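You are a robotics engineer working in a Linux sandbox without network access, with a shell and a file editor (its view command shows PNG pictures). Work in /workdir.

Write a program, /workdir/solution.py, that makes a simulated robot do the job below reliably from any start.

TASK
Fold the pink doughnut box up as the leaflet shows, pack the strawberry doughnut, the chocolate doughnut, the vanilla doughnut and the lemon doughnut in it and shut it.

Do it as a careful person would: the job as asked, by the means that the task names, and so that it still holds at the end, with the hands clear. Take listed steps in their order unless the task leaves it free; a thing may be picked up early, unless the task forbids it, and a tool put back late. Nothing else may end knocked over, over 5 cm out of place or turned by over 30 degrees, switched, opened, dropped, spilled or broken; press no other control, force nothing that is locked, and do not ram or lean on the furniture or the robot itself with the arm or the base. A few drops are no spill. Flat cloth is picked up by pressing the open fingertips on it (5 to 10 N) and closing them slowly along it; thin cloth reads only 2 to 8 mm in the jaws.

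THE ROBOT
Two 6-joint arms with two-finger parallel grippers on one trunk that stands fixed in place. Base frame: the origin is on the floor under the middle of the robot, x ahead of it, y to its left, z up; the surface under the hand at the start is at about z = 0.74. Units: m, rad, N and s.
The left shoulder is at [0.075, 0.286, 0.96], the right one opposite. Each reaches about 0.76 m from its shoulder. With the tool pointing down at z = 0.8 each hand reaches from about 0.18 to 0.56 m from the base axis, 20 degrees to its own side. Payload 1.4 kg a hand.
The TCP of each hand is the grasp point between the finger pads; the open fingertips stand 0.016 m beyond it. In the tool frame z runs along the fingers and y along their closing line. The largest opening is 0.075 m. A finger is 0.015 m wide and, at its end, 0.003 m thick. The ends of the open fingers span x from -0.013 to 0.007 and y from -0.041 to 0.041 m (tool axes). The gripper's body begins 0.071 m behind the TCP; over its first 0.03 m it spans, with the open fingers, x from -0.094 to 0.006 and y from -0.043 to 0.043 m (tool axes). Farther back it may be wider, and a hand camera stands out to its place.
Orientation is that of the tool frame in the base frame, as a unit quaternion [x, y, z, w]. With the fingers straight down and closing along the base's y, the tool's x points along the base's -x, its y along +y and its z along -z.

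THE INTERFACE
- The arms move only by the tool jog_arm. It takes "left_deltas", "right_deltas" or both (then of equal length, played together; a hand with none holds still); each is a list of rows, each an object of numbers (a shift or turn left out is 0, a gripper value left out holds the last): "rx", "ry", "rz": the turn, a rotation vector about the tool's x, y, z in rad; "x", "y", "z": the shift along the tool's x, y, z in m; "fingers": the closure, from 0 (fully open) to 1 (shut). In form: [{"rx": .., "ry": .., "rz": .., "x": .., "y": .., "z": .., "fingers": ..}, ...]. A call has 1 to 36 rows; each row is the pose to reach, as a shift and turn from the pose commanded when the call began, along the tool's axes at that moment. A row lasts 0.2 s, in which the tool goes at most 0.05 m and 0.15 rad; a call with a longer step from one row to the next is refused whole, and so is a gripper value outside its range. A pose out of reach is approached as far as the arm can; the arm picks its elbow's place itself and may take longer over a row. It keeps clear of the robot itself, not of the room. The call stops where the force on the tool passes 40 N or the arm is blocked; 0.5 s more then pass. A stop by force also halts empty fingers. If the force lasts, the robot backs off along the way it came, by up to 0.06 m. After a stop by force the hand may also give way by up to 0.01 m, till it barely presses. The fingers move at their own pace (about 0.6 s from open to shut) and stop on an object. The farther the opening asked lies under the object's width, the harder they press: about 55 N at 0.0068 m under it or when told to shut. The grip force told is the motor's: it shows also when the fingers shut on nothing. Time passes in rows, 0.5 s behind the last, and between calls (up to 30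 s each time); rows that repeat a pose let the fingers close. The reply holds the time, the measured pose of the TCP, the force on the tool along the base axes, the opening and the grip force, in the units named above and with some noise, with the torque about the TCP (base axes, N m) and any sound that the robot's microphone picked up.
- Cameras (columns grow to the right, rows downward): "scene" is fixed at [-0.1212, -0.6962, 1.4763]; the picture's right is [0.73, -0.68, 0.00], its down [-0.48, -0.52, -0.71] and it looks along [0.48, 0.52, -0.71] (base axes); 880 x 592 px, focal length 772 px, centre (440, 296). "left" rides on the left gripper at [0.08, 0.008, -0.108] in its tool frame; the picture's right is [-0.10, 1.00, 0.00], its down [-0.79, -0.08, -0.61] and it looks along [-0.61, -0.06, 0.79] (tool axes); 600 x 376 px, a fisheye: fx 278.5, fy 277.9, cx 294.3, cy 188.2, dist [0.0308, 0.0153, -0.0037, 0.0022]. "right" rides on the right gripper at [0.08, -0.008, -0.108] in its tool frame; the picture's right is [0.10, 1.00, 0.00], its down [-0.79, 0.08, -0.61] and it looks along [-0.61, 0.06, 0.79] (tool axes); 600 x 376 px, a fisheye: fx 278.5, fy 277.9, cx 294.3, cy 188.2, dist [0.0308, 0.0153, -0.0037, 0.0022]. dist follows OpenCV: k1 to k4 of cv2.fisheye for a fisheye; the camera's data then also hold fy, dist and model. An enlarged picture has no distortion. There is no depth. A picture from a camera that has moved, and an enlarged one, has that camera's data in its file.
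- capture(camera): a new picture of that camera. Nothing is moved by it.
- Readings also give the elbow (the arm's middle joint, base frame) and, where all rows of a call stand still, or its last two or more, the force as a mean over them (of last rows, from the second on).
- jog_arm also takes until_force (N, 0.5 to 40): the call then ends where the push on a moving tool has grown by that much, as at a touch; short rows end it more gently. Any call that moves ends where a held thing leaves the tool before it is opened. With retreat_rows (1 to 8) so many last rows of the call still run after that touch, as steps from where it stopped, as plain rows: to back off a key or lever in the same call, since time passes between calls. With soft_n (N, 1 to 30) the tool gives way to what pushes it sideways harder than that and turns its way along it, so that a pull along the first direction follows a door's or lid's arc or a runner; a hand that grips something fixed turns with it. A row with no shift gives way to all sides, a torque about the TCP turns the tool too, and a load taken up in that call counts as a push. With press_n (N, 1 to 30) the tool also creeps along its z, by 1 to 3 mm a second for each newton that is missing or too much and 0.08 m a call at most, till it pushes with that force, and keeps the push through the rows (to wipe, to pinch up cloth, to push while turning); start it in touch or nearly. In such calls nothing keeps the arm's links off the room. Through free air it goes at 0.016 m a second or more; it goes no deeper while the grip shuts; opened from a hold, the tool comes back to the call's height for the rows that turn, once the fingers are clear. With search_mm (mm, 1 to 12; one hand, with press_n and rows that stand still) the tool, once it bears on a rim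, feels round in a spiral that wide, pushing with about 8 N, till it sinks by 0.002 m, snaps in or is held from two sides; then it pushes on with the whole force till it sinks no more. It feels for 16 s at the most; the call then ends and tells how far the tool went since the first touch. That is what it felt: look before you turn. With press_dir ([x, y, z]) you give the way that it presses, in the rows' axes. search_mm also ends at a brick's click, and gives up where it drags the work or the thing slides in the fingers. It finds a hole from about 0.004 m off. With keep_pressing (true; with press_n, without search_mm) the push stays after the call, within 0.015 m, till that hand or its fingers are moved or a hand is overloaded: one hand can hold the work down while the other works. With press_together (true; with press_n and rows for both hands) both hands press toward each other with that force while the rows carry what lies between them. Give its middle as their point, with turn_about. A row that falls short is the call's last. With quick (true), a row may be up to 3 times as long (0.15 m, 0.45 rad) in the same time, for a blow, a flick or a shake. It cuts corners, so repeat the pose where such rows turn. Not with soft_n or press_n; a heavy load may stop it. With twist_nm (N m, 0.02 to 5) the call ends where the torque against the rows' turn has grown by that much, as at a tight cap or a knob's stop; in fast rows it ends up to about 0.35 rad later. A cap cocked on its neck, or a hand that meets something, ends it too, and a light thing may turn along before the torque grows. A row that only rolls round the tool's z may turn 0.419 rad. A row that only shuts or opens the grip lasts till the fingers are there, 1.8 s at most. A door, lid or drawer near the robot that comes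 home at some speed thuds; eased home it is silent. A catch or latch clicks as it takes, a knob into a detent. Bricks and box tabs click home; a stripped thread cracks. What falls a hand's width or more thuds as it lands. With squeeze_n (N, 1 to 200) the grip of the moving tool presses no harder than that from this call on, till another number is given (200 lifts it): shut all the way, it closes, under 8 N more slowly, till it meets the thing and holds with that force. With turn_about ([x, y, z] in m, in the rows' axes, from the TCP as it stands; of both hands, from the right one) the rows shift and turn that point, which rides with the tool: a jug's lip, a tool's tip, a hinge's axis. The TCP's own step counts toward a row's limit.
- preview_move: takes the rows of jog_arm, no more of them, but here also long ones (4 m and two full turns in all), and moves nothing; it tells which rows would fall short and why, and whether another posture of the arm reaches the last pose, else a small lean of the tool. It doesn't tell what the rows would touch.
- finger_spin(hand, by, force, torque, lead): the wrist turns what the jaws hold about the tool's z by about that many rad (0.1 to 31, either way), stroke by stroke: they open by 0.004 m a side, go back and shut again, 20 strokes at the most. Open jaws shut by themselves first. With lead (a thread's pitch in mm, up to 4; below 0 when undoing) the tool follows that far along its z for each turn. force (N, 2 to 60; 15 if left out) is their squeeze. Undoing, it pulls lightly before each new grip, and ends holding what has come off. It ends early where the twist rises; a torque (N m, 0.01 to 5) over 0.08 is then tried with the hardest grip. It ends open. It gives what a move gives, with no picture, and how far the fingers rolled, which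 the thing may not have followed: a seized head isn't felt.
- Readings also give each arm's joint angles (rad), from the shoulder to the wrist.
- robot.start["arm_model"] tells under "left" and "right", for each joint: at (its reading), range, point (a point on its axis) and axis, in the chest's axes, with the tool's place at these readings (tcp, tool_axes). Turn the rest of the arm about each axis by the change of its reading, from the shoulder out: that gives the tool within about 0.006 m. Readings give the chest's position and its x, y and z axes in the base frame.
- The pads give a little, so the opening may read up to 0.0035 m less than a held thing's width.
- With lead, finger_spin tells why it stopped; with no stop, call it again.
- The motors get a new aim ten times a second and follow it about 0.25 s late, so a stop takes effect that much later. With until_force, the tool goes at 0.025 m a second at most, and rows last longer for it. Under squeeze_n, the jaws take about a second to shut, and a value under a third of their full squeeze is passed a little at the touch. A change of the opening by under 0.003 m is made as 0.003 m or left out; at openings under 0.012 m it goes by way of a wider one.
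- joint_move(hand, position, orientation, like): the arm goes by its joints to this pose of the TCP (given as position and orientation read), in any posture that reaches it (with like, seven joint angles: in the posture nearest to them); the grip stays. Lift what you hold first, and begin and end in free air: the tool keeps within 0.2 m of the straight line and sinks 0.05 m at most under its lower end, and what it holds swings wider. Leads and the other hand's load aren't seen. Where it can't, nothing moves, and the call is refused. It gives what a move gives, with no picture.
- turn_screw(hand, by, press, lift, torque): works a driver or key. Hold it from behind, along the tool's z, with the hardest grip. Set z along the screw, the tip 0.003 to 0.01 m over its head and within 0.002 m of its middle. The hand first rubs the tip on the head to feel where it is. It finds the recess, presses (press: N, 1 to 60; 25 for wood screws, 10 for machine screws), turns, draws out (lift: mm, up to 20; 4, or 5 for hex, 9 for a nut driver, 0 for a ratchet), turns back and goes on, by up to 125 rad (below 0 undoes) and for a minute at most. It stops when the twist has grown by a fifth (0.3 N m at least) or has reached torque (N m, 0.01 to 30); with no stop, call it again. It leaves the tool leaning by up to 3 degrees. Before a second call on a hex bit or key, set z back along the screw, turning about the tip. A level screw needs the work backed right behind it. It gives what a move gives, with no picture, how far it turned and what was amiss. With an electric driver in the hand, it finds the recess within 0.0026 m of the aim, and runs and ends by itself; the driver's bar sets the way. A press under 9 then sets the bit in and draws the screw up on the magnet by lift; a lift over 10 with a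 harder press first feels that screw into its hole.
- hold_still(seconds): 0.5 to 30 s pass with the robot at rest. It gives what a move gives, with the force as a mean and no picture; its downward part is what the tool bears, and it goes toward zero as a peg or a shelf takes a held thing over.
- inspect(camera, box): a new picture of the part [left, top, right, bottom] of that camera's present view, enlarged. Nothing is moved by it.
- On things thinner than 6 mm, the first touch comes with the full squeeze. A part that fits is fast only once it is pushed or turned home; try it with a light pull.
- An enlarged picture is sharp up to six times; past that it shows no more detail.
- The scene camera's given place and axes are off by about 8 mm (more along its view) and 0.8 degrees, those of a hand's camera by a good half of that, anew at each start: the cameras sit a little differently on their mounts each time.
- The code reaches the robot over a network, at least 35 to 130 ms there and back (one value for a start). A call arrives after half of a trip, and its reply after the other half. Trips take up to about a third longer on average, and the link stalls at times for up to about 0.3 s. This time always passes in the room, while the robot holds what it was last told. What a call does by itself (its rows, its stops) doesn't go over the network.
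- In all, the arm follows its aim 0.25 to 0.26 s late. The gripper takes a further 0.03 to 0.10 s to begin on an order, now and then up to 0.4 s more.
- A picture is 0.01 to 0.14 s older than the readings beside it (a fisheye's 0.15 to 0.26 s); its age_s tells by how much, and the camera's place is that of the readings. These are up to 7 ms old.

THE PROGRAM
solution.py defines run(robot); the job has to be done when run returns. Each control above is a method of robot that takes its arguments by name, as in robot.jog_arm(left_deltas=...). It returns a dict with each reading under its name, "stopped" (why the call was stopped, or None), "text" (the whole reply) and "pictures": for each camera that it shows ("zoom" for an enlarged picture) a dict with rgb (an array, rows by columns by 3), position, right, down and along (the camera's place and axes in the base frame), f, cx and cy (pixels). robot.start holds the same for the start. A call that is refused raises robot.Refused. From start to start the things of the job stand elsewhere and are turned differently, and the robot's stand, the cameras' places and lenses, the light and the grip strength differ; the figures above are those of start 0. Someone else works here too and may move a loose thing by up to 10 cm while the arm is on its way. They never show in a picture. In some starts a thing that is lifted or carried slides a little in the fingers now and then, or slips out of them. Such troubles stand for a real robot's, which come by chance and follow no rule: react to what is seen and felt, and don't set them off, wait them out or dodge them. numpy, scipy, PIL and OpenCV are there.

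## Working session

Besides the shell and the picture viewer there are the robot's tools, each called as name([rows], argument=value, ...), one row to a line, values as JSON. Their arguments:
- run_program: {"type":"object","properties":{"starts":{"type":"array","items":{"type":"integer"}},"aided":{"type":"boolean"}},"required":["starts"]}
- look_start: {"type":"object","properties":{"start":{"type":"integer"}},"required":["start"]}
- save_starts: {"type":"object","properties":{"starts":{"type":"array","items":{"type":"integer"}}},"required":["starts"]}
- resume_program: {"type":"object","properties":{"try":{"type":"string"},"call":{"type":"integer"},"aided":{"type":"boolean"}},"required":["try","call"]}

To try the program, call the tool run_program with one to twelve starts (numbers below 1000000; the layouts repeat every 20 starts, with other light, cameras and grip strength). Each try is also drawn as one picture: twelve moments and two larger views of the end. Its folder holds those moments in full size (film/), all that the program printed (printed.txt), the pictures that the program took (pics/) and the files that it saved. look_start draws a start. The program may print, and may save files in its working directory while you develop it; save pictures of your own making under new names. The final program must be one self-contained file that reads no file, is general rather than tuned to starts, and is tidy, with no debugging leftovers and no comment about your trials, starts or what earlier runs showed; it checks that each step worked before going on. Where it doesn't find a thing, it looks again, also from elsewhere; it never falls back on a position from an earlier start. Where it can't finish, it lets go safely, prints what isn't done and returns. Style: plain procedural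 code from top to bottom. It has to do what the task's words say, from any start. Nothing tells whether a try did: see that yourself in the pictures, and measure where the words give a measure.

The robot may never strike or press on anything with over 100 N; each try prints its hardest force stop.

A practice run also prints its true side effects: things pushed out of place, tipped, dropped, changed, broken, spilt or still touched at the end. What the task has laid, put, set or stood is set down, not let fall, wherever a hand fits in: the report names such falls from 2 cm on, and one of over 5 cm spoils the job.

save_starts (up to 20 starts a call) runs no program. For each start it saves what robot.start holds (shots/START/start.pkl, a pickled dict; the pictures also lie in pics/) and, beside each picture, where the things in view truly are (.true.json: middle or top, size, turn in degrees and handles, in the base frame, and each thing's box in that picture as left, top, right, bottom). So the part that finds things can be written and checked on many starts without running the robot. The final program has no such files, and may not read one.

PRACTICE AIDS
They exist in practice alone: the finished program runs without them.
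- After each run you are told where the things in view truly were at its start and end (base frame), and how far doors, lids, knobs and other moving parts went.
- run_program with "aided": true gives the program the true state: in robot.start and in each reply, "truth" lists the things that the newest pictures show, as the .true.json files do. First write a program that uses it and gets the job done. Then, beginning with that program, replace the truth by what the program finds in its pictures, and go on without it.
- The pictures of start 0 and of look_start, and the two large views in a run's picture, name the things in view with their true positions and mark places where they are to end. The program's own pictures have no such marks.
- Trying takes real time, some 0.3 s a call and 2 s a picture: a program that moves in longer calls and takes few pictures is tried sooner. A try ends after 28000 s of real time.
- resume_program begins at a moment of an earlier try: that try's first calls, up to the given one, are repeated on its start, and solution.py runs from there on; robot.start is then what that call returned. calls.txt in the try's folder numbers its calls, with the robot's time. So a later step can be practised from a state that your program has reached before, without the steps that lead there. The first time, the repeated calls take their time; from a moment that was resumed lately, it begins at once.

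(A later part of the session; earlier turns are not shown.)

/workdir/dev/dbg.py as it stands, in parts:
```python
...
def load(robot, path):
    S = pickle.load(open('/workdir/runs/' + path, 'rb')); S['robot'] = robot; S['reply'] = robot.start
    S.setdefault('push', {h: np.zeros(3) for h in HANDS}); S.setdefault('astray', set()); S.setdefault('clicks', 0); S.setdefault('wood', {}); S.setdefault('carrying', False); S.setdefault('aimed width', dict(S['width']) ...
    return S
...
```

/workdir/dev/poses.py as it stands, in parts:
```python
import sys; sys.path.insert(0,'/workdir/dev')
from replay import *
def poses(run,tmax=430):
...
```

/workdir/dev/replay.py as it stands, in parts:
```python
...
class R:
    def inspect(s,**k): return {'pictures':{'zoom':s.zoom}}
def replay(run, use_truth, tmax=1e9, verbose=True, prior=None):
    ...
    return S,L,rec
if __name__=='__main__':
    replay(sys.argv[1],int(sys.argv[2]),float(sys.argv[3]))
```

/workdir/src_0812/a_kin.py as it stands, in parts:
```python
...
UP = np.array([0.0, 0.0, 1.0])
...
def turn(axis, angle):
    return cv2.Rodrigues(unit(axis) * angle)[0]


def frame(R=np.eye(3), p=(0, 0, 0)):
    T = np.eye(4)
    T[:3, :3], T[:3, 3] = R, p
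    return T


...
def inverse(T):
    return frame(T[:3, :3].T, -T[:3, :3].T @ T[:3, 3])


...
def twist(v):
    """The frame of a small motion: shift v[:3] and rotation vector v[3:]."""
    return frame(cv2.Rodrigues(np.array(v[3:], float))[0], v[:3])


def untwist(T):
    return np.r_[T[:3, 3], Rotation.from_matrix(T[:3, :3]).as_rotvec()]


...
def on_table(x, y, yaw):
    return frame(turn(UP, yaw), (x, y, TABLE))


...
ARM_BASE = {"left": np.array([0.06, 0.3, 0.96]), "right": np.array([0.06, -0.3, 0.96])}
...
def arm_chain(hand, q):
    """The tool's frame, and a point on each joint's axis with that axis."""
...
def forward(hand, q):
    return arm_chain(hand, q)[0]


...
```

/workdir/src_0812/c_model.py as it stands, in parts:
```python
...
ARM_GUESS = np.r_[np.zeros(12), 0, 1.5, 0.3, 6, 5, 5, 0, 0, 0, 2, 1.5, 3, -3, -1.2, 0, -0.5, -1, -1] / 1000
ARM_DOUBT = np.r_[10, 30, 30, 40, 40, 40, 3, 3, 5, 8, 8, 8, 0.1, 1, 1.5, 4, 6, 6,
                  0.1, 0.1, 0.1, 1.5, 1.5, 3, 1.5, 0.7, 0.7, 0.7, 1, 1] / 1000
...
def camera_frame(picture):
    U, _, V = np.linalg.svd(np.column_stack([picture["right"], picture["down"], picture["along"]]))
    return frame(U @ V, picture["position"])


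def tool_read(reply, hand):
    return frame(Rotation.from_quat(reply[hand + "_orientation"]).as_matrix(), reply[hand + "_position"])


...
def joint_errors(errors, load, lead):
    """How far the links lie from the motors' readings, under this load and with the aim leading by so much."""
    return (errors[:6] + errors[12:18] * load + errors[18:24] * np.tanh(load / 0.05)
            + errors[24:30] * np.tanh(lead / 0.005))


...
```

```bash
cd /workdir; cat > dev/batch.py <<'E'
import sys; sys.path.insert(0,'/workdir/dev')
from replay import *
from scipy.optimize import least_squares
D=pickle.load(open('/workdir/dev/poses.pkl','rb'))
st=pickle.load(open('/workdir/shots/0/start.pkl','rb'))
def fit(O,h,model,sig,show=False,wide=2):
    O=[o for o in O if o['hand']==h]
    boxes=sorted({tuple(o['box']) for o in O})
    m=inverse(tool_read(st,h))@camera_frame(st['pictures'][h]); m[:3,3]=(0.08,0.008 if h=='left' else -0.008,-0.108)
    g=ARM_GUESS.copy(); s=ARM_DOUBT.copy(); s[:6]=0.1; s[12:]*=wide
    ne=len(sig); W=[np.linalg.inv(np.linalg.cholesky(o['cov'])) for o in O]; ks=[boxes.index(tuple(o['box'])) for o in O]
    def res(v,raw=False):
        e=v[:30]; out=[]
        for o,w,k in zip(O,W,ks):
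            B=on_table(*(o['box']+v[30+ne+3*k:33+ne+3*k]))
            d=untwist(inverse(model(h,o,joint_errors(e,o['load'],o['lead']),v[30:30+ne])@m@twist(e[6:12]))@B@o['C'])
            out.append(d if raw else w@d)
        if raw: return np.array(out)
        return np.r_[np.ravel(out),(e-g)/s,v[30:30+ne]/sig,v[30+ne:]/np.tile([0.0004,0.0004,0.003],len(boxes))]
    r=least_squares(res,np.r_[g,np.zeros(ne+3*len(boxes))],x_scale=0.001,max_nfev=5)
    print(' ',model.__name__,len(O),'chi2/n %.2f'%(2*r.cost/6/len(O)),'rms',1000*np.sqrt(np.mean(res(r.x,1)**2,axis=0)),np.round(1000*r.x[:12]).astype(int).tolist(),np.round(1000*r.x[12:18]).astype(int).tolist(),np.round(1000*r.x[30:30+ne]).astype(int).tolist())
    if show:
        for o,d in zip(O,res(r.x,1)): print('   ',o['t'],np.degrees(o['q']).round(),1000*d,1000*np.sqrt(np.diag(o['cov'])))
    return r.x
def plain(h,o,d,v): return forward(h,o['q']+d)
def base(h,o,d,v): return frame(p=ARM_BASE[h])@twist(v)@frame(p=-ARM_BASE[h])@forward(h,o['q']+d)
def tool(h,o,d,v): return forward(h,o['q']+d)@twist(v)
def split(h,o,d,v): return frame(forward(h,o['q']+d)[:3,:3],forward(h,o['q']+v)[:3,3])
def null(h,o,d,v):
    T,pts,ax=arm_chain(h,o['q']); J=np.cross(ax,T[:3,3]-pts).T
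    return forward(h,o['q']+d-np.linalg.pinv(J)@J@d+v)
if __name__=='__main__':
    for run in ('066_start19','057_start0','066_start12'):
        print(run); O=D[run]
        fit(O,'right',base,[0.03]*6); fit(O,'right',tool,[0.01]*3+[0.05]*3); fit(O,'right',split,[0.05]*6); fit(O,'right',null,[0.05]*6)
E
time python3 dev/batch.py
```

```text
066_start19
  base 26 chi2/n 0.91 rms [0.8 0.7 0.6 2.9 2.8 2.1] [-7, -5, -7, 60, 26, 12, -1, -1, 4, -1, 1, 1] [0, 1, 5, 9, 9, 5] [17, -1, -2, -2, -10, -1]
  tool 26 chi2/n 12.65 rms [3.2 2.9 2.  6.2 4.9 4. ] [-12, 49, -66, 88, 27, 14, 0, 0, 2, 0, 0, 0] [0, -2, 1, 35, 12, 5] [-1, -1, 8, 4, -3, -3]
  split 26 chi2/n 14.42 rms [3.4 2.9 2.3 2.8 3.  2.4] [-8, 19, 19, 19, 25, 14, -3, -5, 8, -1, -1, 1] [0, 0, 1, 12, 3, 6] [-9, -10, -2, 22, 18, -42]
  null 26 chi2/n 15.04 rms [3.4 2.8 2.2 3.9 4.7 3.3] [9, -9, -78, 38, 7, -19, 0, -5, 8, -2, 1, 0] [0, 5, -3, 14, 4, 5] [-10, -5, -10, 31, 22, 32]
057_start0
  base 17 chi2/n 0.76 rms [0.6 1.1 1.1 3.4 1.7 2.6] [7, 0, -4, -74, -13, -61, -5, 1, 0, 0, -4, 3] [0, 1, 2, 5, 3, 5] [-18, -2, -1, -4, -19, 1]
  tool 17 chi2/n 5.73 rms [2.4 2.  2.4 7.8 4.9 5.2] [9, -86, 44, -92, -16, -25, 0, 0, 0, 0, -12, 12] [0, 4, 8, -1, 7, 5] [-1, -1, -1, 4, 0, 25]
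  split 17 chi2/n 4.62 rms [2.  2.4 2.  3.5 2.8 2.4] [-1, -26, -26, -26, -21, -55, -4, 5, -3, 2, -2, 2] [0, 0, -1, 2, -5, 4] [5, 0, 13, -27, -3, -51]
  null 17 chi2/n 5.13 rms [2.1 2.4 2.  3.6 2.9 3.9] [2, 10, 65, -73, -18, -35, -3, 5, -3, 2, -4, 3] [0, -4, 6, 1, 3, 6] [6, -8, 25, -41, -6, -32]
066_start12
  base 25 chi2/n 0.97 rms [0.8 1.1 0.6 4.  2.4 2.4] [-1, 0, 4, -15, 8, -30, 0, 1, -3, 8, -4, -3] [0, 1, 2, 0, 11, 4] [-1, -1, -1, -2, -17, 0]
  tool 25 chi2/n 1.66 rms [0.9 1.5 0.8 5.8 2.8 2.3] [-3, -24, 10, -16, 1, -23, 0, 0, 0, 0, 0, 0] [0, 2, 2, -2, 2, 4] [2, -1, -1, 6, 7, 6]
  split 25 chi2/n 1.83 rms [0.9 1.5 0.8 4.7 2.9 2. ] [-6, -4, -4, -4, 0, -28, 0, 2, -4, 8, -4, -3] [0, 1, -2, 2, 0, 5] [-5, 8, -3, 2, 5, -15]
  null 25 chi2/n 1.86 rms [0.9 1.5 0.8 4.5 3.1 2.2] [-1, 5, 16, -28, -9, 15, -1, 1, -4, 8, -7, -3] [0, -1, 3, 5, 1, 5] [-6, 6, 0, -1, 8, -44]
real	0m23.955s
user	0m28.880s
sys	0m0.078s
```

```bash
cd /workdir; cat > a.py <<'E'
import sys; sys.path.insert(0,'dev')
from batch import *
def shift(h,o,d,v): return frame(p=v)@forward(h,o['q']+d)
def shift1(h,o,d,v): return frame(p=turn(UP,o['q'][0])@v)@forward(h,o['q']+d)
for run,h in (('066_start19','right'),('057_start0','right'),('066_start12','right'),('066_start8','right'),('066_start19','left'),('066_start12','left'),('054_start17','left'),('054_start4','left')):
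    print(run,h); O=D[run]
    x=fit(O,h,shift,[0.03]*3,wide=1)
    o=[o for o in O if o['hand']==h][0]
    print('    rest',np.round(1000*x[18:30],1).tolist(),'start err',1000*(shift(h,o,joint_errors(x[:30],o['load'],o['lead']),x[30:33])[:3,3]-forward(h,o['q'])[:3,3]),'offs only',1000*(shift(h,o,x[:6],x[30:33])[:3,3]-forward(h,o['q'])[:3,3]))
    if h=='right' and run[-2:] in('19','t0'): fit(O,h,shift1,[0.03]*3,wide=1)
E
python3 a.py
```

```text
066_start19 right
  shift 26 chi2/n 1.15 rms [0.9 0.9 0.7 3.7 3.1 2.1] [-7, -19, 4, 60, 24, 11, -1, -1, 4, -1, 0, 1] [0, 1, 3, 9, 4, 5] [18, -1, -3]
    rest [0.0, -0.0, 0.0, 0.5, -0.2, 3.1, -3.5, -1.2, -0.1, -1.5, -1.2, -1.4] start err [-0.5 -2.8  0.3] offs only [ 2.8 -2.1  4.1]
  shift1 26 chi2/n 11.00 rms [3.1 2.3 1.9 3.  2.9 2.2] [-15, -13, 17, 38, 25, 20, -1, -10, 14, -2, -1, 1] [0, 0, 4, 25, 0, 5] [18, 1, 15]
057_start0 right
  shift 17 chi2/n 1.01 rms [0.5 1.2 1.2 4.  2.4 2.7] [9, -17, -1, -76, -20, -62, -5, 1, 1, 1, -4, 3] [0, 1, 1, 3, -1, 5] [-18, -2, 1]
    rest [0.0, -0.0, -0.0, 0.2, -1.3, 2.1, -3.8, -0.9, -0.7, -0.5, -1.0, -0.9] start err [-3.1  8.3  0.1] offs only [-2.5  8.5  3.2]
  shift1 17 chi2/n 2.20 rms [2.  1.7 1.3 4.2 3.2 2.8] [6, 8, -22, -69, -19, -59, -5, 8, -6, 2, -2, 4] [0, 0, 0, -1, 3, 5] [-23, 2, -9]
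066_start12 right
  shift 25 chi2/n 1.68 rms [0.9 1.4 0.9 6.  2.9 2.4] [1, -27, 15, -16, 1, -31, 0, 0, -3, 8, -5, -3] [0, 2, 1, 2, 2, 5] [1, -1, 0]
    rest [-0.0, -0.0, 0.0, 2.1, -0.8, 1.8, -3.3, -0.6, -0.6, -0.8, -0.9, -1.5] start err [-0.1  0.1 -0.5] offs only [0.1 0.2 3.5]
066_start8 right
  shift 14 chi2/n 0.58 rms [0.6 0.9 0.5 3.  2.1 1.7] [3, -13, 2, -10, -9, 24, -3, -2, 4, 2, -3, 0] [0, 1, 0, 3, 1, 5] [-2, 2, -1]
    rest [0.0, -0.0, 0.0, 0.7, -0.1, 2.4, -3.4, -0.9, -0.2, -0.4, -1.8, -1.1] start err [-0.5  1.1 -0.2] offs only [-1.   0.9  1.4]
066_start19 left
  shift 4 chi2/n 1.31 rms [0.7 0.9 0.8 1.7 1.9 1.6] [4, -3, 6, -83, -13, 25, -1, -5, -3, 7, -1, 0] [0, 2, 1, 3, 2, 5] [-14, 4, 9]
    rest [-0.0, -0.0, 0.0, 1.1, 0.1, 2.1, -2.9, -1.3, -0.1, -0.3, -0.4, -0.6] start err [-0.3 -8.3 -0.2] offs only [ 0.7 -9.1  6.5]
066_start12 left
  shift 6 chi2/n 1.46 rms [0.8 1.3 1.4 2.9 2.2 2.2] [14, -15, 3, 24, -18, -28, 0, 3, 5, 1, -3, -2] [0, 1, 1, 6, 2, 5] [5, -3, -4]
    rest [-0.0, -0.0, 0.0, 2.9, 0.5, 2.1, -2.3, -1.5, -0.1, -0.5, -0.7, -1.1] start err [-1.3  2.8 -2.9] offs only [-0.7  2.5  0.5]
054_start17 left
  shift 13 chi2/n 1.20 rms [0.9 0.8 0.6 2.1 2.3 2. ] [-18, -13, -2, 12, 46, -18, 1, -5, -1, 2, 4, 2] [0, 1, 0, 4, 12, 5] [5, -2, -3]
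    rest [-0.0, -0.0, -0.0, 2.1, 2.4, 4.0, -3.6, -1.5, 0.1, -1.0, -0.2, -2.0] start err [ 2.5  1.8 -0.1] offs only [2.3 1.8 1.5]
054_start4 left
  shift 15 chi2/n 1.80 rms [0.8 1.4 0.9 3.2 2.6 2.7] [-8, -27, 24, 15, 58, 10, -2, -1, 2, -2, -4, -1] [0, 1, 0, 8, 16, 5] [7, -8, -3]
    rest [0.0, -0.0, 0.0, 2.5, 1.9, 2.9, -2.5, -0.9, -0.7, -1.2, 0.9, -0.8] start err [ 1.3  1.3 -2.5] offs only [ 1.   1.4 -0.5]
```

```bash
cd /workdir; cat > a.py <<'E'
import sys; sys.path.insert(0,'dev')
from batch import *
for run,h in (('066_start19','right'),('057_start0','right'),('066_start12','right'),('066_start8','right'),('066_start19','left'),('066_start12','left'),('054_start17','left'),('054_start4','left')):
    print(run,h); O=D[run]
    x=fit(O,h,base,[0.03]*3+[0.015]*3,wide=1)
    o=[o for o in O if o['hand']==h][0]
    print('    rest',np.round(1000*x[18:30],1).tolist(),'start err',1000*(base(h,o,joint_errors(x[:30],o['load'],o['lead']),x[30:36])[:3,3]-forward(h,o['q'])[:3,3]))
fit(D['066_start12'],'right',plain,[],True,1)
E
python3 a.py
```

```text
066_start19 right
  base 26 chi2/n 0.97 rms [0.9 0.7 0.6 2.9 2.9 2.2] [-7, -8, -1, 62, 26, 12, -1, -1, 4, -1, 1, 1] [0, 1, 3, 9, 6, 5] [17, -1, -3, -2, -10, 0]
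    rest [0.0, -0.0, -0.0, 0.8, 1.6, 3.2, -3.7, -1.3, -0.1, -1.5, -1.5, -1.6] start err [-0.8 -2.5  0.5]
057_start0 right
  base 17 chi2/n 0.80 rms [0.6 1.1 1.1 3.5 1.6 2.7] [8, -3, 0, -73, -13, -61, -5, 1, 1, 0, -4, 3] [0, 1, 1, 4, 4, 5] [-18, -2, -1, -4, -19, 0]
    rest [0.0, -0.0, -0.0, 0.5, 1.0, 2.2, -3.8, -0.9, -0.5, -0.6, -1.4, -0.9] start err [-3.9  9.5 -1.4]
066_start12 right
  base 25 chi2/n 1.01 rms [0.8 1.1 0.6 4.  2.4 2.5] [-1, -2, 7, -14, 8, -30, 0, 0, -3, 8, -4, -3] [0, 1, 1, 3, 6, 5] [-1, -1, -1, -2, -17, 0]
    rest [0.0, -0.0, 0.0, 1.3, 1.0, 2.0, -3.2, -1.0, -0.4, -0.7, -1.7, -1.9] start err [-1.   1.3 -1.4]
066_start8 right
  base 14 chi2/n 0.41 rms [0.5 0.7 0.4 2.3 1.5 1.3] [0, -3, 4, -14, -1, 27, -3, -1, 2, 1, -3, 1] [0, 1, 1, 4, 5, 5] [-2, 3, -2, -4, -15, 0]
    rest [0.0, -0.0, 0.0, 0.8, 2.0, 3.2, -3.6, -1.0, -0.2, -0.4, -1.5, -1.1] start err [-1.1  2.7 -2.7]
066_start19 left
  base 4 chi2/n 0.56 rms [0.1 0.5 0.5 1.6 1.3 0.9] [-1, -2, 22, -78, -25, 35, 0, -4, -4, 8, 0, -1] [0, 1, 0, 2, 4, 5] [-11, 3, 3, 3, -19, 0]
    rest [0.0, -0.0, 0.0, 0.8, 0.9, 2.9, -3.3, -1.2, 0.1, -0.3, -0.8, -1.0] start err [ -2.3 -10.2  -1.5]
066_start12 left
  base 6 chi2/n 0.60 rms [0.8 0.5 0.6 2.1 1.8 1.5] [9, 8, -2, 28, -32, -18, 0, 3, 5, 1, -1, -1] [0, 1, 0, 3, 4, 5] [5, 1, -4, 3, -21, 0]
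    rest [-0.0, 0.0, -0.0, 1.3, 1.1, 2.9, -2.6, -1.3, -0.4, -0.5, -0.9, -1.2] start err [-2.3  1.4 -1. ]
054_start17 left
  base 13 chi2/n 0.82 rms [0.8 0.6 0.5 1.8 2.  1.5] [-20, 3, -3, 10, 40, -15, 1, -5, -1, 4, 5, 2] [0, 1, 0, 2, 10, 5] [5, -1, -2, -2, -15, 0]
    rest [-0.0, 0.0, -0.0, 1.4, 1.9, 4.6, -3.8, -1.2, 0.0, -1.0, -1.4, -1.9] start err [3.  1.6 0.6]
054_start4 left
  base 15 chi2/n 0.51 rms [0.8 0.9 0.6 2.1 1.4 1.5] [-10, -7, 20, 13, 50, 13, -2, -1, 3, -1, -2, 0] [0, 1, 0, 2, 8, 5] [7, -7, -3, 0, -19, 0]
    rest [-0.0, -0.0, 0.0, 1.5, 1.7, 3.6, -2.8, -1.4, -0.1, -1.0, -1.6, -0.9] start err [ 0.9  0.7 -1.7]
  plain 25 chi2/n 1.72 rms [1.  1.5 0.8 6.  2.9 2.4] [-3, -26, 13, -15, 1, -29, 0, 0, -2, 8, -5, -3] [0, 2, 1, 2, 2, 5] []
    0 [ 31.  15.  87.  79.   1. -30.] [ 1.2 -1.1  0.5 -2.1 -2.6 -1.4] [1.  0.8 0.6 2.4 2.7 2.2]
    8.7 [-5. 33. 84. 65. 20.  6.] [-1.  -0.3 -1.5 -5.3 -0.9  2.2] [0.7 0.7 0.5 2.5 2.4 2.2]
    13.6 [  1.   1. 137.  20.  20.  90.] [-1.7 -0.5 -1.  -1.3  3.9  1.5] [0.7 0.7 0.6 2.4 2.3 2.5]
    19.1 [ -0.   9. 131.  18.  11. -15.] [ 0.1 -0.  -0.2 -0.6  4.6  0.6] [0.6 0.5 0.5 2.2 2.2 2.1]
    24.7 [  10.   19.  120.   41.   -0. -101.] [ 0.5 -0.  -1.2  2.2  0.2 -0.9] [0.6 0.7 0.6 2.5 2.5 2.2]
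    42.6 [  10.   19.  120.   41.   -0. -102.] [ 0.1  0.3 -0.5  1.5  0.7 -2.2] [0.6 0.7 0.6 2.5 2.5 2.3]
    61.2 [  10.   19.  120.   42.   -0. -102.] [ 0.7  0.6 -0.2  1.2 -2.9 -0.6] [0.7 0.7 0.6 2.5 2.6 2.4]
    79.0 [  10.   19.  120.   41.   -0. -101.] [ 0.8  0.5 -0.3  1.8 -2.4 -0.4] [0.7 0.7 0.6 2.6 2.7 2.4]
    111.8 [ 38.  11. 131.  39.   0.  54.] [-0.6  0.8 -0.4  8.7  0.7  6.7] [0.8 0.8 1.  2.7 3.2 2.7]
    115.4 [21. 46. 75. 59. -0. 70.] [ 0.7  3.  -0.5  8.3 -2.3 -3.3] [0.9 1.5 1.  5.7 3.4 2.4]
    135.7 [21. 47. 75. 59.  0. 70.] [ 0.8  2.2 -0.5  7.1 -5.   0.8] [0.9 1.6 1.1 5.9 3.3 2.4]
    156.0 [21. 46. 76. 59.  0. 70.] [ 1.   2.2 -0.6  5.1 -4.4 -2.4] [0.8 0.9 0.9 3.4 3.  2.4]
    165.3 [21. 46. 76. 58.  0. 70.] [ 0.7  1.3  1.2  2.4  0.2 -1.2] [0.8 1.8 1.1 6.7 3.  2.4]
    191.0 [22. 43. 82. 56. -0. 69.] [ 1.7  1.1  1.1 -0.7 -2.9 -1.7] [0.9 0.9 1.1 3.2 3.4 2.9]
    225.1 [ 4. 40. 87. 59.  0. 89.] [-1.4 -1.1  0.  -4.8  1.5  4.1] [1.4 0.9 1.3 3.3 5.8 3.2]
    250.9 [ 4. 39. 88. 59.  0.  1.] [ 0.9  0.7 -0.6 -3.2  3.7 -1.7] [0.6 0.7 0.6 2.8 2.4 2.1]
    256.1 [  28.   52.   66.   68.    3. -113.] [-0.5  1.6  0.9 -0.4  0.9  2.5] [0.8 0.6 0.7 2.6 3.2 2.5]
    281.0 [ 28.  51.  67.  67.   2. -27.] [ -0.5  -2.4  -0.6 -12.6  -2.2  -0.1] [0.7 1.3 0.7 5.8 2.7 2.2]
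    293.9 [-14.  -9. 151.  29.   2. -74.] [ 0.2  1.6 -0.5  9.1  4.4 -4. ] [1.  1.  0.7 3.6 3.3 2.8]
    321.4 [  5.   4. 136.  32.  -1.  -5.] [ 0.6  0.1 -0.6 -0.5  1.6  1.5] [0.6 0.6 0.5 2.3 2.2 2.2]
    326.2 [ 58.  22. 116.  37.  -8.  35.] [ 1.9 -0.6  2.  11.4 -5.4 -2. ] [0.9 0.9 0.8 4.1 3.6 2.7]
    350.1 [ 41.  19. 117.  38.  -6. -36.] [ 0.6 -0.6  1.1  0.  -3.2 -3.5] [0.6 0.6 0.6 2.5 2.3 2.1]
    365.5 [ 40.  46.  77.  58.  -0. -37.] [ -0.7  -2.9   0.1 -10.5  -0.7  -0.7] [0.6 0.9 0.6 3.9 2.5 2.3]
    383.2 [ 40.  46.  76.  58.   0. -37.] [-1.6 -2.1  0.8 -7.9 -1.7  0.1] [0.6 1.  0.7 4.1 2.5 2.3]
    400.8 [ 40.  45.  78.  58.   0. -37.] [-0.2 -2.1 -0.  -6.2 -1.9 -0.2] [0.6 1.  0.6 4.2 2.5 2.3]
```

```bash
cd /workdir; cp -r src src_1000; grep -n "backward(\|joints_for(\|forward(\|arm_errors(\|ARM_AT\|arm_chain(" src/*.py | grep -v "^src/a_kin" | cut -c1-170
```

```text
src/c_model.py:7:ARM_AT = {"left": 0, "right": 30}
src/c_model.py:46:        T, points, axes = arm_chain(hand, q)
src/c_model.py:56:    T, points, axes = arm_chain(hand, q)
src/c_model.py:62:    T, points, axes = arm_chain(hand, q)
src/c_model.py:76:def arm_errors(S, hand):
src/c_model.py:77:    return S["x"][ARM_AT[hand]:ARM_AT[hand] + 30]
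src/c_model.py:88:    return S["q"][hand] + joint_errors(arm_errors(S, hand), *load_and_lead(S, hand))
src/c_model.py:92:    return forward(hand, true_joints(S, hand))
src/d_see.py:135:        errors = x[ARM_AT[camera]:ARM_AT[camera] + 30]
src/d_see.py:136:        return forward(camera, q + joint_errors(errors, load, lead)) @ S["mount"][camera] @ twist(errors[6:12])
src/d_see.py:149:    own = range(SCENE_AT, SCENE_AT + 6) if camera == "scene" else range(ARM_AT[camera], ARM_AT[camera] + 30)
src/d_see.py:297:    at = ARM_AT[hand] + 6
src/e_move.py:18:    q, room = backward(hand, T)
src/e_move.py:19:    q = q - arm_errors(S, hand)[:6]
src/e_move.py:22:    aimed, joints, _ = arm_chain(hand, q)
src/e_move.py:40:        q = joints_for(hand, T)
src/e_move.py:46:        aims.append(q - joint_errors(arm_errors(S, hand), load, 0.01 * way) + bias
src/e_move.py:57:        moves = [untwist(inverse(forward(hand, last[hand])) @ forward(hand, goal[hand])) for hand in aims]
src/e_move.py:69:        back = inverse(forward(hand, S["aim"][hand]))
src/e_move.py:72:            rows.append(dict(zip(("x", "y", "z", "rx", "ry", "rz"), untwist(back @ forward(hand, goal[hand])).tolist())))
src/e_move.py:149:    a, b = joints_for(hand, A), joints_for(hand, B)
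src/e_move.py:152:    return [forward(hand, a + (b - a) * (k + 1) / count) for k in range(count)]
src/e_move.py:194:        miss = joints_for(hand, T) - true_joints(S, hand)
src/e_move.py:212:        S["aim"][hand] = backward(hand, tool_read(reply, hand))[0]
src/f_fold.py:36:    return max((1, -1), key=lambda side: min(backward("right", straddle_pose(H, side, 0, 0.05, tilt))[1]
src/f_fold.py:43:        q, room = backward("right", about_crease(H, T, degrees))
src/g_ears.py:44:        side = max((1, -1), key=lambda side: min(backward("right", end_grip(S, name, side, d))[1]
src/i_lid.py:28:    T = next((T for T in grips if backward("left", T)[0][2] > JOINT_LOW[2] + 0.35), grips[-1])
```

```bash
cd /workdir; cat src/j_pack.py src/k_shut.py
```

```text
# ---------------------------------------------------------------- packing the doughnuts

GENTLE_SQUEEZE, CARRY_HEIGHT = 3.3, 0.07
PLACES = np.array([(0.039, -0.043, 0), (-0.039, -0.043, 0), (0.039, 0.031, 0), (-0.039, 0.031, 0)])


def doughnut_grip(middle, bearing, lean):
    """Jaws on either side of a doughnut; the hand's top leans toward its camera, which stands at this bearing."""
    way = np.array([np.cos(np.radians(bearing)), np.sin(np.radians(bearing)), 0.0])
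    height = TABLE + DOUGHNUT_MIDDLE - 0.001 + 0.008 * np.sin(np.radians(lean))
    return tool_pose(np.r_[middle, height], leaning(lean, way), way, (-0.005, 0, 0.008))


def hand_outline(width):
    """Points on the outer edges of the fingers and on the underside of the camera, in the tool frame."""
    depths = np.arange(0, 0.088, 0.004)
    thickness = np.interp(depths, (0, 0.028, 0.064, 0.087), (0.002, 0.007, 0.022, 0.028))
    fingers = [(x, side * (width / 2 + share * t), TIP - depth) for depth, t in zip(depths, thickness)
               for x, share in ((0.005, 1.0), (-0.01 - 0.97 * depth, 0.4)) for side in (-1, 1)]
    return np.array(fingers + list(product(np.arange(0.066, 0.1, 0.008), np.arange(-0.024, 0.025, 0.008), (-0.095,))))


def gap_around(S, T, width, others):
    """How far a hand at this frame keeps from the box's walls and lid and from these doughnuts."""
    points = apply(T, hand_outline(width))
    gaps = [np.max([np.linalg.norm(points[:, :2] - middle, axis=1) - DOUGHNUT_RADIUS,
                    points[:, 2] - TABLE - 0.027], axis=0).min() for middle in others]
    for name, F in panel_frames(crease_angles(S)).items():
        if name != "floor":
            flat = apply(inverse(box_frame(S) @ F), points)
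            normals, limits = sides_of(PANELS[name]["outline"])
            beyond = np.maximum((flat[:, :2] @ normals.T - limits).max(axis=1), 0)
            gaps.append(np.hypot(beyond, flat[:, 2] - CARD / 2).min() - CARD / 2)
    return min(gaps)


def best_bearing(S, hand, middle, lean, width, others):
    """The bearing at which this hand has most room at a doughnut: its worth, and the bearing."""
    home = np.degrees(np.arctan2(*(ARM_BASE[hand][:2] - middle)[::-1]))
    best = (-np.inf, 0.0)
    for off in range(-90, 91, 15):
        T = doughnut_grip(middle, home + off, lean)
        if at_ease(S, hand, T) and at_ease(S, hand, raised(T, CARRY_HEIGHT)):
            failures = sum(np.all(np.abs(untwist(inverse(F) @ T)) < np.repeat((0.02, 0.15), 3)) for F in S["missed"])
            best = max(best, (min(gap_around(S, T, width, others), 0.012) - 2e-5 * abs(off) - 0.008 * failures, home + off))
    return best


def plan_carry(S, middle, place, others):
    """How to bring a doughnut to a place: the plan's worth, the hand, its lean, and its bearings at both ends."""
    plans = []
    for hand, lean in product(HANDS, (0, 10, 20, 26, 32)):
        (a, taking), (b, setting) = (best_bearing(S, hand, point, lean, width, others)
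                                     for point, width in ((middle, 0.07), (apply(box_frame(S), place)[:2], 0.062)))
        plans.append((min(a, b) + 0.1 * (a + b) - 1e-4 * lean - 0.008 * (hand != S["packer"]), hand, lean, taking, setting))
    return max(plans)


def holds_doughnut(S, hand):
    return 0.038 < S["width"][hand] < 0.062


def take_doughnut(S, hand, middle, bearing, lean):
    """Look at a doughnut from close by, and close the jaws on it gently; tells whether they hold it."""
    for _ in range(3):
        if not travel(S, hand, raised(doughnut_grip(middle, bearing, lean), 0.06), OPEN, CARRY_HEIGHT):
            return False
        seen = see_doughnuts(S, hand, take(S, hand))
        before, middle = middle, min(seen, key=lambda point: np.linalg.norm(point - middle), default=None)
        if middle is None or np.linalg.norm(middle - before) > 0.03:
            return False
        if np.linalg.norm(middle - before) < 0.012:
            break
    T = doughnut_grip(middle, bearing, lean)
    glide(S, hand, raised(T, 0.034), 0.07)
    settle(S, hand, raised(T, 0.034), 0.002, 2)
    if not (glide(S, hand, T, speed=0.05) and play(S, {hand: [S["aim"][hand]] * 9}, {hand: 0.0}, squeeze_n=GENTLE_SQUEEZE)):
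        return False
    sweets(S, 'gripped', hand, middle)  #dev
    return holds_doughnut(S, hand)


def set_doughnut(S, hand, place, bearing, lean):
    """Carry the held doughnut to a place of the box and lower it to the floor; tells whether it was held so far."""
    def grip():
        return doughnut_grip(apply(box_frame(S), place)[:2], bearing, lean)

    T = true_tool(S, hand)
    if not (follow(S, hand, between(T, raised(T, CARRY_HEIGHT), 4), rest=0) and holds_doughnut(S, hand)
            and glide(S, hand, raised(grip(), CARRY_HEIGHT), speed=0.15) and holds_doughnut(S, hand)):
        return False
    box_may_have_moved(S, 0.003)
    if not look(S, hand):
        return False
    compare(S, 'over box')  #dev
    done = glide(S, hand, raised(grip(), CARRY_HEIGHT), rest=0) and glide(S, hand, shifted(grip(), -0.001 * UP), speed=0.05)
    sweets(S, 'down', hand, grip()[:2, 3])  #dev
    return done and holds_doughnut(S, hand)


def carry_doughnut(S, middle, place, hand, lean, taking, setting):
    """Bring a doughnut to its place, or else put it back; tells whether it was set down there."""
    done = False
    if take_doughnut(S, hand, middle, taking, lean):
        S["carrying"], home = True, true_tool(S, hand)
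        done = set_doughnut(S, hand, place, setting, lean)
        if not done and holds_doughnut(S, hand):
            S["missed"].append(doughnut_grip(apply(box_frame(S), place)[:2], setting, lean))
            travel(S, hand, home, height=CARRY_HEIGHT)
        S["carrying"] = False
    else:
        S["missed"].append(doughnut_grip(middle, taking, lean))
    width = min(max(S["width"][hand], 0.05) + 0.011, OPEN)
    play(S, {hand: [S["aim"][hand]] * 4}, {hand: width})
    T = true_tool(S, hand)
    follow(S, hand, between(T, raised(T, CARRY_HEIGHT), 5), width, squeeze_n=200)
    sweets(S, 'left', hand, T[:2, 3])  #dev
    return done


def pack_with(S, hand):
    """Make this the hand that works over the tray and the box, the other one keeping aside."""
    if hand != S["packer"]:
        park(S, S["packer"], lid_top(S))
        S["packer"] = hand
        look_down(S, hand, apply(box_frame(S), (0, 0.06, 0)), lid_top(S))


def doughnuts_near(S, point):
    """The doughnuts that show from above a point of the table."""
    for hand in sorted(HANDS, key=lambda hand: hand != S["packer"]):
        if view_pose(S, hand, point) is not None:
            pack_with(S, hand)
            picture = look_down(S, hand, point, 0.1)
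            if picture:
                return see_doughnuts(S, hand, picture), picture
    return [], None


def in_box(S, middle):
    return np.abs(apply(inverse(box_frame(S)), np.r_[middle, TABLE])[:2]).max() < 0.085


def survey(S):
    """The doughnuts in the box and those outside it; where some are missing, it looks farther afield."""
    inside = []
    for _ in range(2):
        before = box_frame(S)[:3, 3]
        picture = doughnuts_near(S, apply(box_frame(S), (0, 0.02, 0)))[1]
        box_may_have_moved(S, 0.003)
        if picture and look(S, S["packer"], picture=picture):
            inside = [middle for middle in see_doughnuts(S, S["packer"], picture) if in_box(S, middle)]
            if np.linalg.norm(box_frame(S)[:3, 3] - before) < 0.03:
                break
    tray, outside = S["tray"].mean(axis=0), []
    gap = (tray + apply(box_frame(S), (0, 0.1, 0))[:2]) / 2
    for point in (tray, gap, tray + (0, 0.12), tray + (0.08, 0), tray - (0.1, 0), gap + (0.08, -0.08), gap - (0.1, 0.08)):
        if len(inside) + len(outside) >= len(PLACES):
            break
        outside += [middle for middle in doughnuts_near(S, point)[0] if np.linalg.norm(middle - point) < 0.16
                    and not in_box(S, middle) and all(np.linalg.norm(middle - other) > 0.035 for other in outside)]
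    print('survey', np.round(1000 * np.array(inside)).tolist(), np.round(1000 * np.array(outside)).tolist())  #dev
    return inside, outside[:len(PLACES) - len(inside)]


def pack_doughnuts(S):
    """Set the doughnuts in their places, the back row first; one that slipped is taken up and set down anew."""
    S["packer"], S["missed"], filled = "right", [], []
    pack_with(S, "left")
    for _ in range(14):
        inside, outside = survey(S)
        spots = apply(box_frame(S), PLACES)[:, :2]
        filled = [k for k in filled if any(np.linalg.norm(middle - spots[k]) < 0.02 for middle in inside)]
        if len(filled) == len(PLACES):
            return park(S, S["packer"], 0.1)
        strays = [middle for middle in inside if all(np.linalg.norm(middle - spots[k]) >= 0.02 for k in filled)]
        plans = []
        for middle in strays or outside:
            others = [other for other in inside + outside if other is not middle]
            free = [k for k, spot in enumerate(spots) if all(np.linalg.norm(other - spot) > 0.058 for other in others)]
            plans += [(plan_carry(S, middle, PLACES[k], others), k, middle) for k in free[:1]]
        if plans:
            (worth, hand, *grip), k, middle = max(plans, key=lambda plan: plan[0])
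            print('plan', k, middle * 1000, '%.4f' % worth, hand, np.round(grip))  #dev
            if worth > -0.02:
                pack_with(S, hand)
                filled += [k] * carry_doughnut(S, middle, PLACES[k], hand, *grip)
    return False


# ---------------------------------------------------------------- shutting the lid

# The angles of the back wall and of the lid while a fingertip brings the lid down, and on till its flap nearly lands.
LID_CLOSING = np.array([(48, 28), (65, 36), (82, 43), (91, 50), (92, 56), (91, 61)], float)
LID_HOVER = np.array([(90, 65), (89, 69), (88, 73), (87, 76), (87, 76)], float)
# The left fingertips' y and z in mm on their way from the table up to the flap.
TO_FLAP = np.array([(104, 0), (112, 8), (122, 30), (122, 52), (117, 62)], float)


def on_lid(S, back, lid, out=0.055):
    """The shut right fingertips on the lid's outer face, so far from its crease."""
    F = panel_frames({"back": np.radians(back), "lid": np.radians(lid)})["lid"]
    point = apply(F, PANELS["lid"]["point"] + (0, -out, -CARD))
    return box_frame(S) @ tool_pose(point, leaning(np.interp(back + lid, (100, 165), (45, 22)), (-0.15, -1)), (-1, 0.15, 0))


def at_front(S, y, z):
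    """The shut left hand before the front wall (in mm)."""
    return box_frame(S) @ tool_pose((0, y / 1000, z / 1000), leaning(np.interp(z, (30, 55), (38, 27)), (0, 1)), (-1, 0, 0))


def on_flap(S, direction, flap):
    """The shut left fingertips on the flap's outer face, with the lid in this direction."""
    F = panel_frames(dict(zip(("back", "lid", "flap"), np.radians((86, direction - 86, flap)))))["flap"]
    return at_front(S, *1000 * apply(F, PANELS["flap"]["point"] + (0, -0.028, -CARD))[1:])


def press_lid(S, back, lid, *forces):
    """Press on the lid with these forces; tells how high the fingertips then are."""
    follow(S, "right", [on_lid(S, back, lid)] * len(forces), pushes=[-force * UP for force in forces])
    return tip_of(true_tool(S, "right"))[2] - TABLE


def lower_lid(S):
    """With the left hand as a stop for the box, push the back wall up and the lid most of the way down."""
    if not (travel(S, "left", at_front(S, 116, 75), 0.0) and view_lid(S, "back")):
        return False
    box_may_have_moved(S, 0.003)
    first = on_lid(S, degrees_of(S, "back") - 12, degrees_of(S, "lid") - 5)
    return (look(S, "left") and hold_down(S, "left", at_front(S, *TO_FLAP[0]), 0.0, 15)
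            and travel(S, "right", shifted(first, -0.09 * box_frame(S)[:3, 1]), 0.0, height=lid_top(S))
            and glide(S, "right", first, rest=0)
            and lead(S, "right", [on_lid(S, *station) for station in halved(LID_CLOSING)], 0.0, most=6)
            and follow(S, "left", [at_front(S, *station) for station in TO_FLAP], rest=2))


def see_lid(S, back, lid):
    """Measure the held lid, which stands at about these angles, from before the box."""
    for name, degrees, doubt in (("back", back, 1.5), ("lid", lid, 4), ("flap", degrees_of(S, "flap"), 3)):
        expect_crease(S, name, degrees, doubt)
    box_may_have_moved(S, 0.004)
    seen = look(S, "left", "lid")
    compare(S, 'lid flap back')  #dev
    return seen and lid_direction(S) > 135


def tuck_flap(S, inward):
    """Bend the flap inward to this angle above the front wall, and lower it into the box; tells if it went in."""
    if not (see_lid(S, 85, 67) and lead(S, "right", [on_lid(S, *station) for station in LID_HOVER], 0.0, most=7)
            and see_lid(S, 85.5, 77)):
        return False
    start = min(lid_direction(S), 166)
    poses = [on_flap(S, start, flap) for flap in np.r_[np.linspace(70, inward, 6), inward]]
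    glide(S, "left", on_flap(S, start, 45), rest=0)
    glide(S, "left", on_flap(S, start, 60))
    lead(S, "left", poses, 0.0, most=4.5)
    angles(S, 'tucked', SHUT); print(tip(S, 'right'), S['push']['right'], tip(S, 'left'), S['push']['left']); take(S, 'left')  #dev
    steps = np.r_[np.linspace(0, 1, 7), 1, 1, 1]
    ways = {"left": [on_flap(S, start + share * (169 - start), inward - 5 * share) for share in steps],
            "right": [on_lid(S, 87, 76 + 10 * share) for share in steps]}
    pushes = {"left": [S["push"]["left"]] * len(steps), "right": S["push"]["right"] - np.outer(np.arange(len(steps)), UP)}
    play(S, {hand: aims_for(S, hand, ways[hand], pushes[hand]) for hand in HANDS})
    angles(S, 'lowered', SHUT); print(tip(S, 'right'), tip(S, 'left')); take(S, 'left')  #dev
    press_lid(S, 88, 86, 9)
    follow(S, "left", [at_front(S, *station) for station in ((88, 59), (98, 61), (115, 62))], rest=2)
    sank = press_lid(S, 89, 90, 9, 11, 11) < 0.0555
    angles(S, 'in %s' % sank, SHUT); print(tip(S, 'right'), tip(S, 'left')); take(S, 'left')  #dev
    if not sank:
        lead(S, "right", [on_lid(S, *station) for station in np.r_[LID_HOVER[::-1], LID_CLOSING[-1:]]], 0.0, most=3)
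    return sank


def lid_is_shut(S):
    """Take the hands off the box, and look whether its lid stays down."""
    withdraw(S, "right", distance=0.09)
    wait(S, 3)
    for y, z in ((150, 110), (170, 150)):
        travel(S, "left", at_front(S, y, z), height=0.07)
        box_may_have_moved(S, 0.006)
        guesses, picture = [], take(S, "left")
        for back, lid in ((88, 90), (86, 80), (80, 65), (65, 58), (52, 52), (45, 35)):
            expect_crease(S, "back", back, 3 if back > 80 else 8)
            expect_crease(S, "lid", lid, 8)
            guesses.append((S["x"].copy(), S["P"].copy()))
        seen = share_found(best_fit(S, "left", picture, guesses)) > 0.55
        compare(S, 'shut? lid flap back')  #dev
        if seen:
            return lid_direction(S) > 174
    return False


def shut_lid(S):
    """Shut the lid with its wings and flap inside the box."""
    for _ in range(3):
        if lower_lid(S) and any(tuck_flap(S, inward) for inward in (108, 116, 124)):
            press_lid(S, 92, 90, 13, 16, 16)
            wait(S, CREASE_TIME)
            angles(S, 'down', SHUT); print(tip(S, 'right')); take(S, 'left'); snap(S, (0, 0, 0.05), 0.15)  #dev
        if lid_is_shut(S):
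            return True
    return False
```

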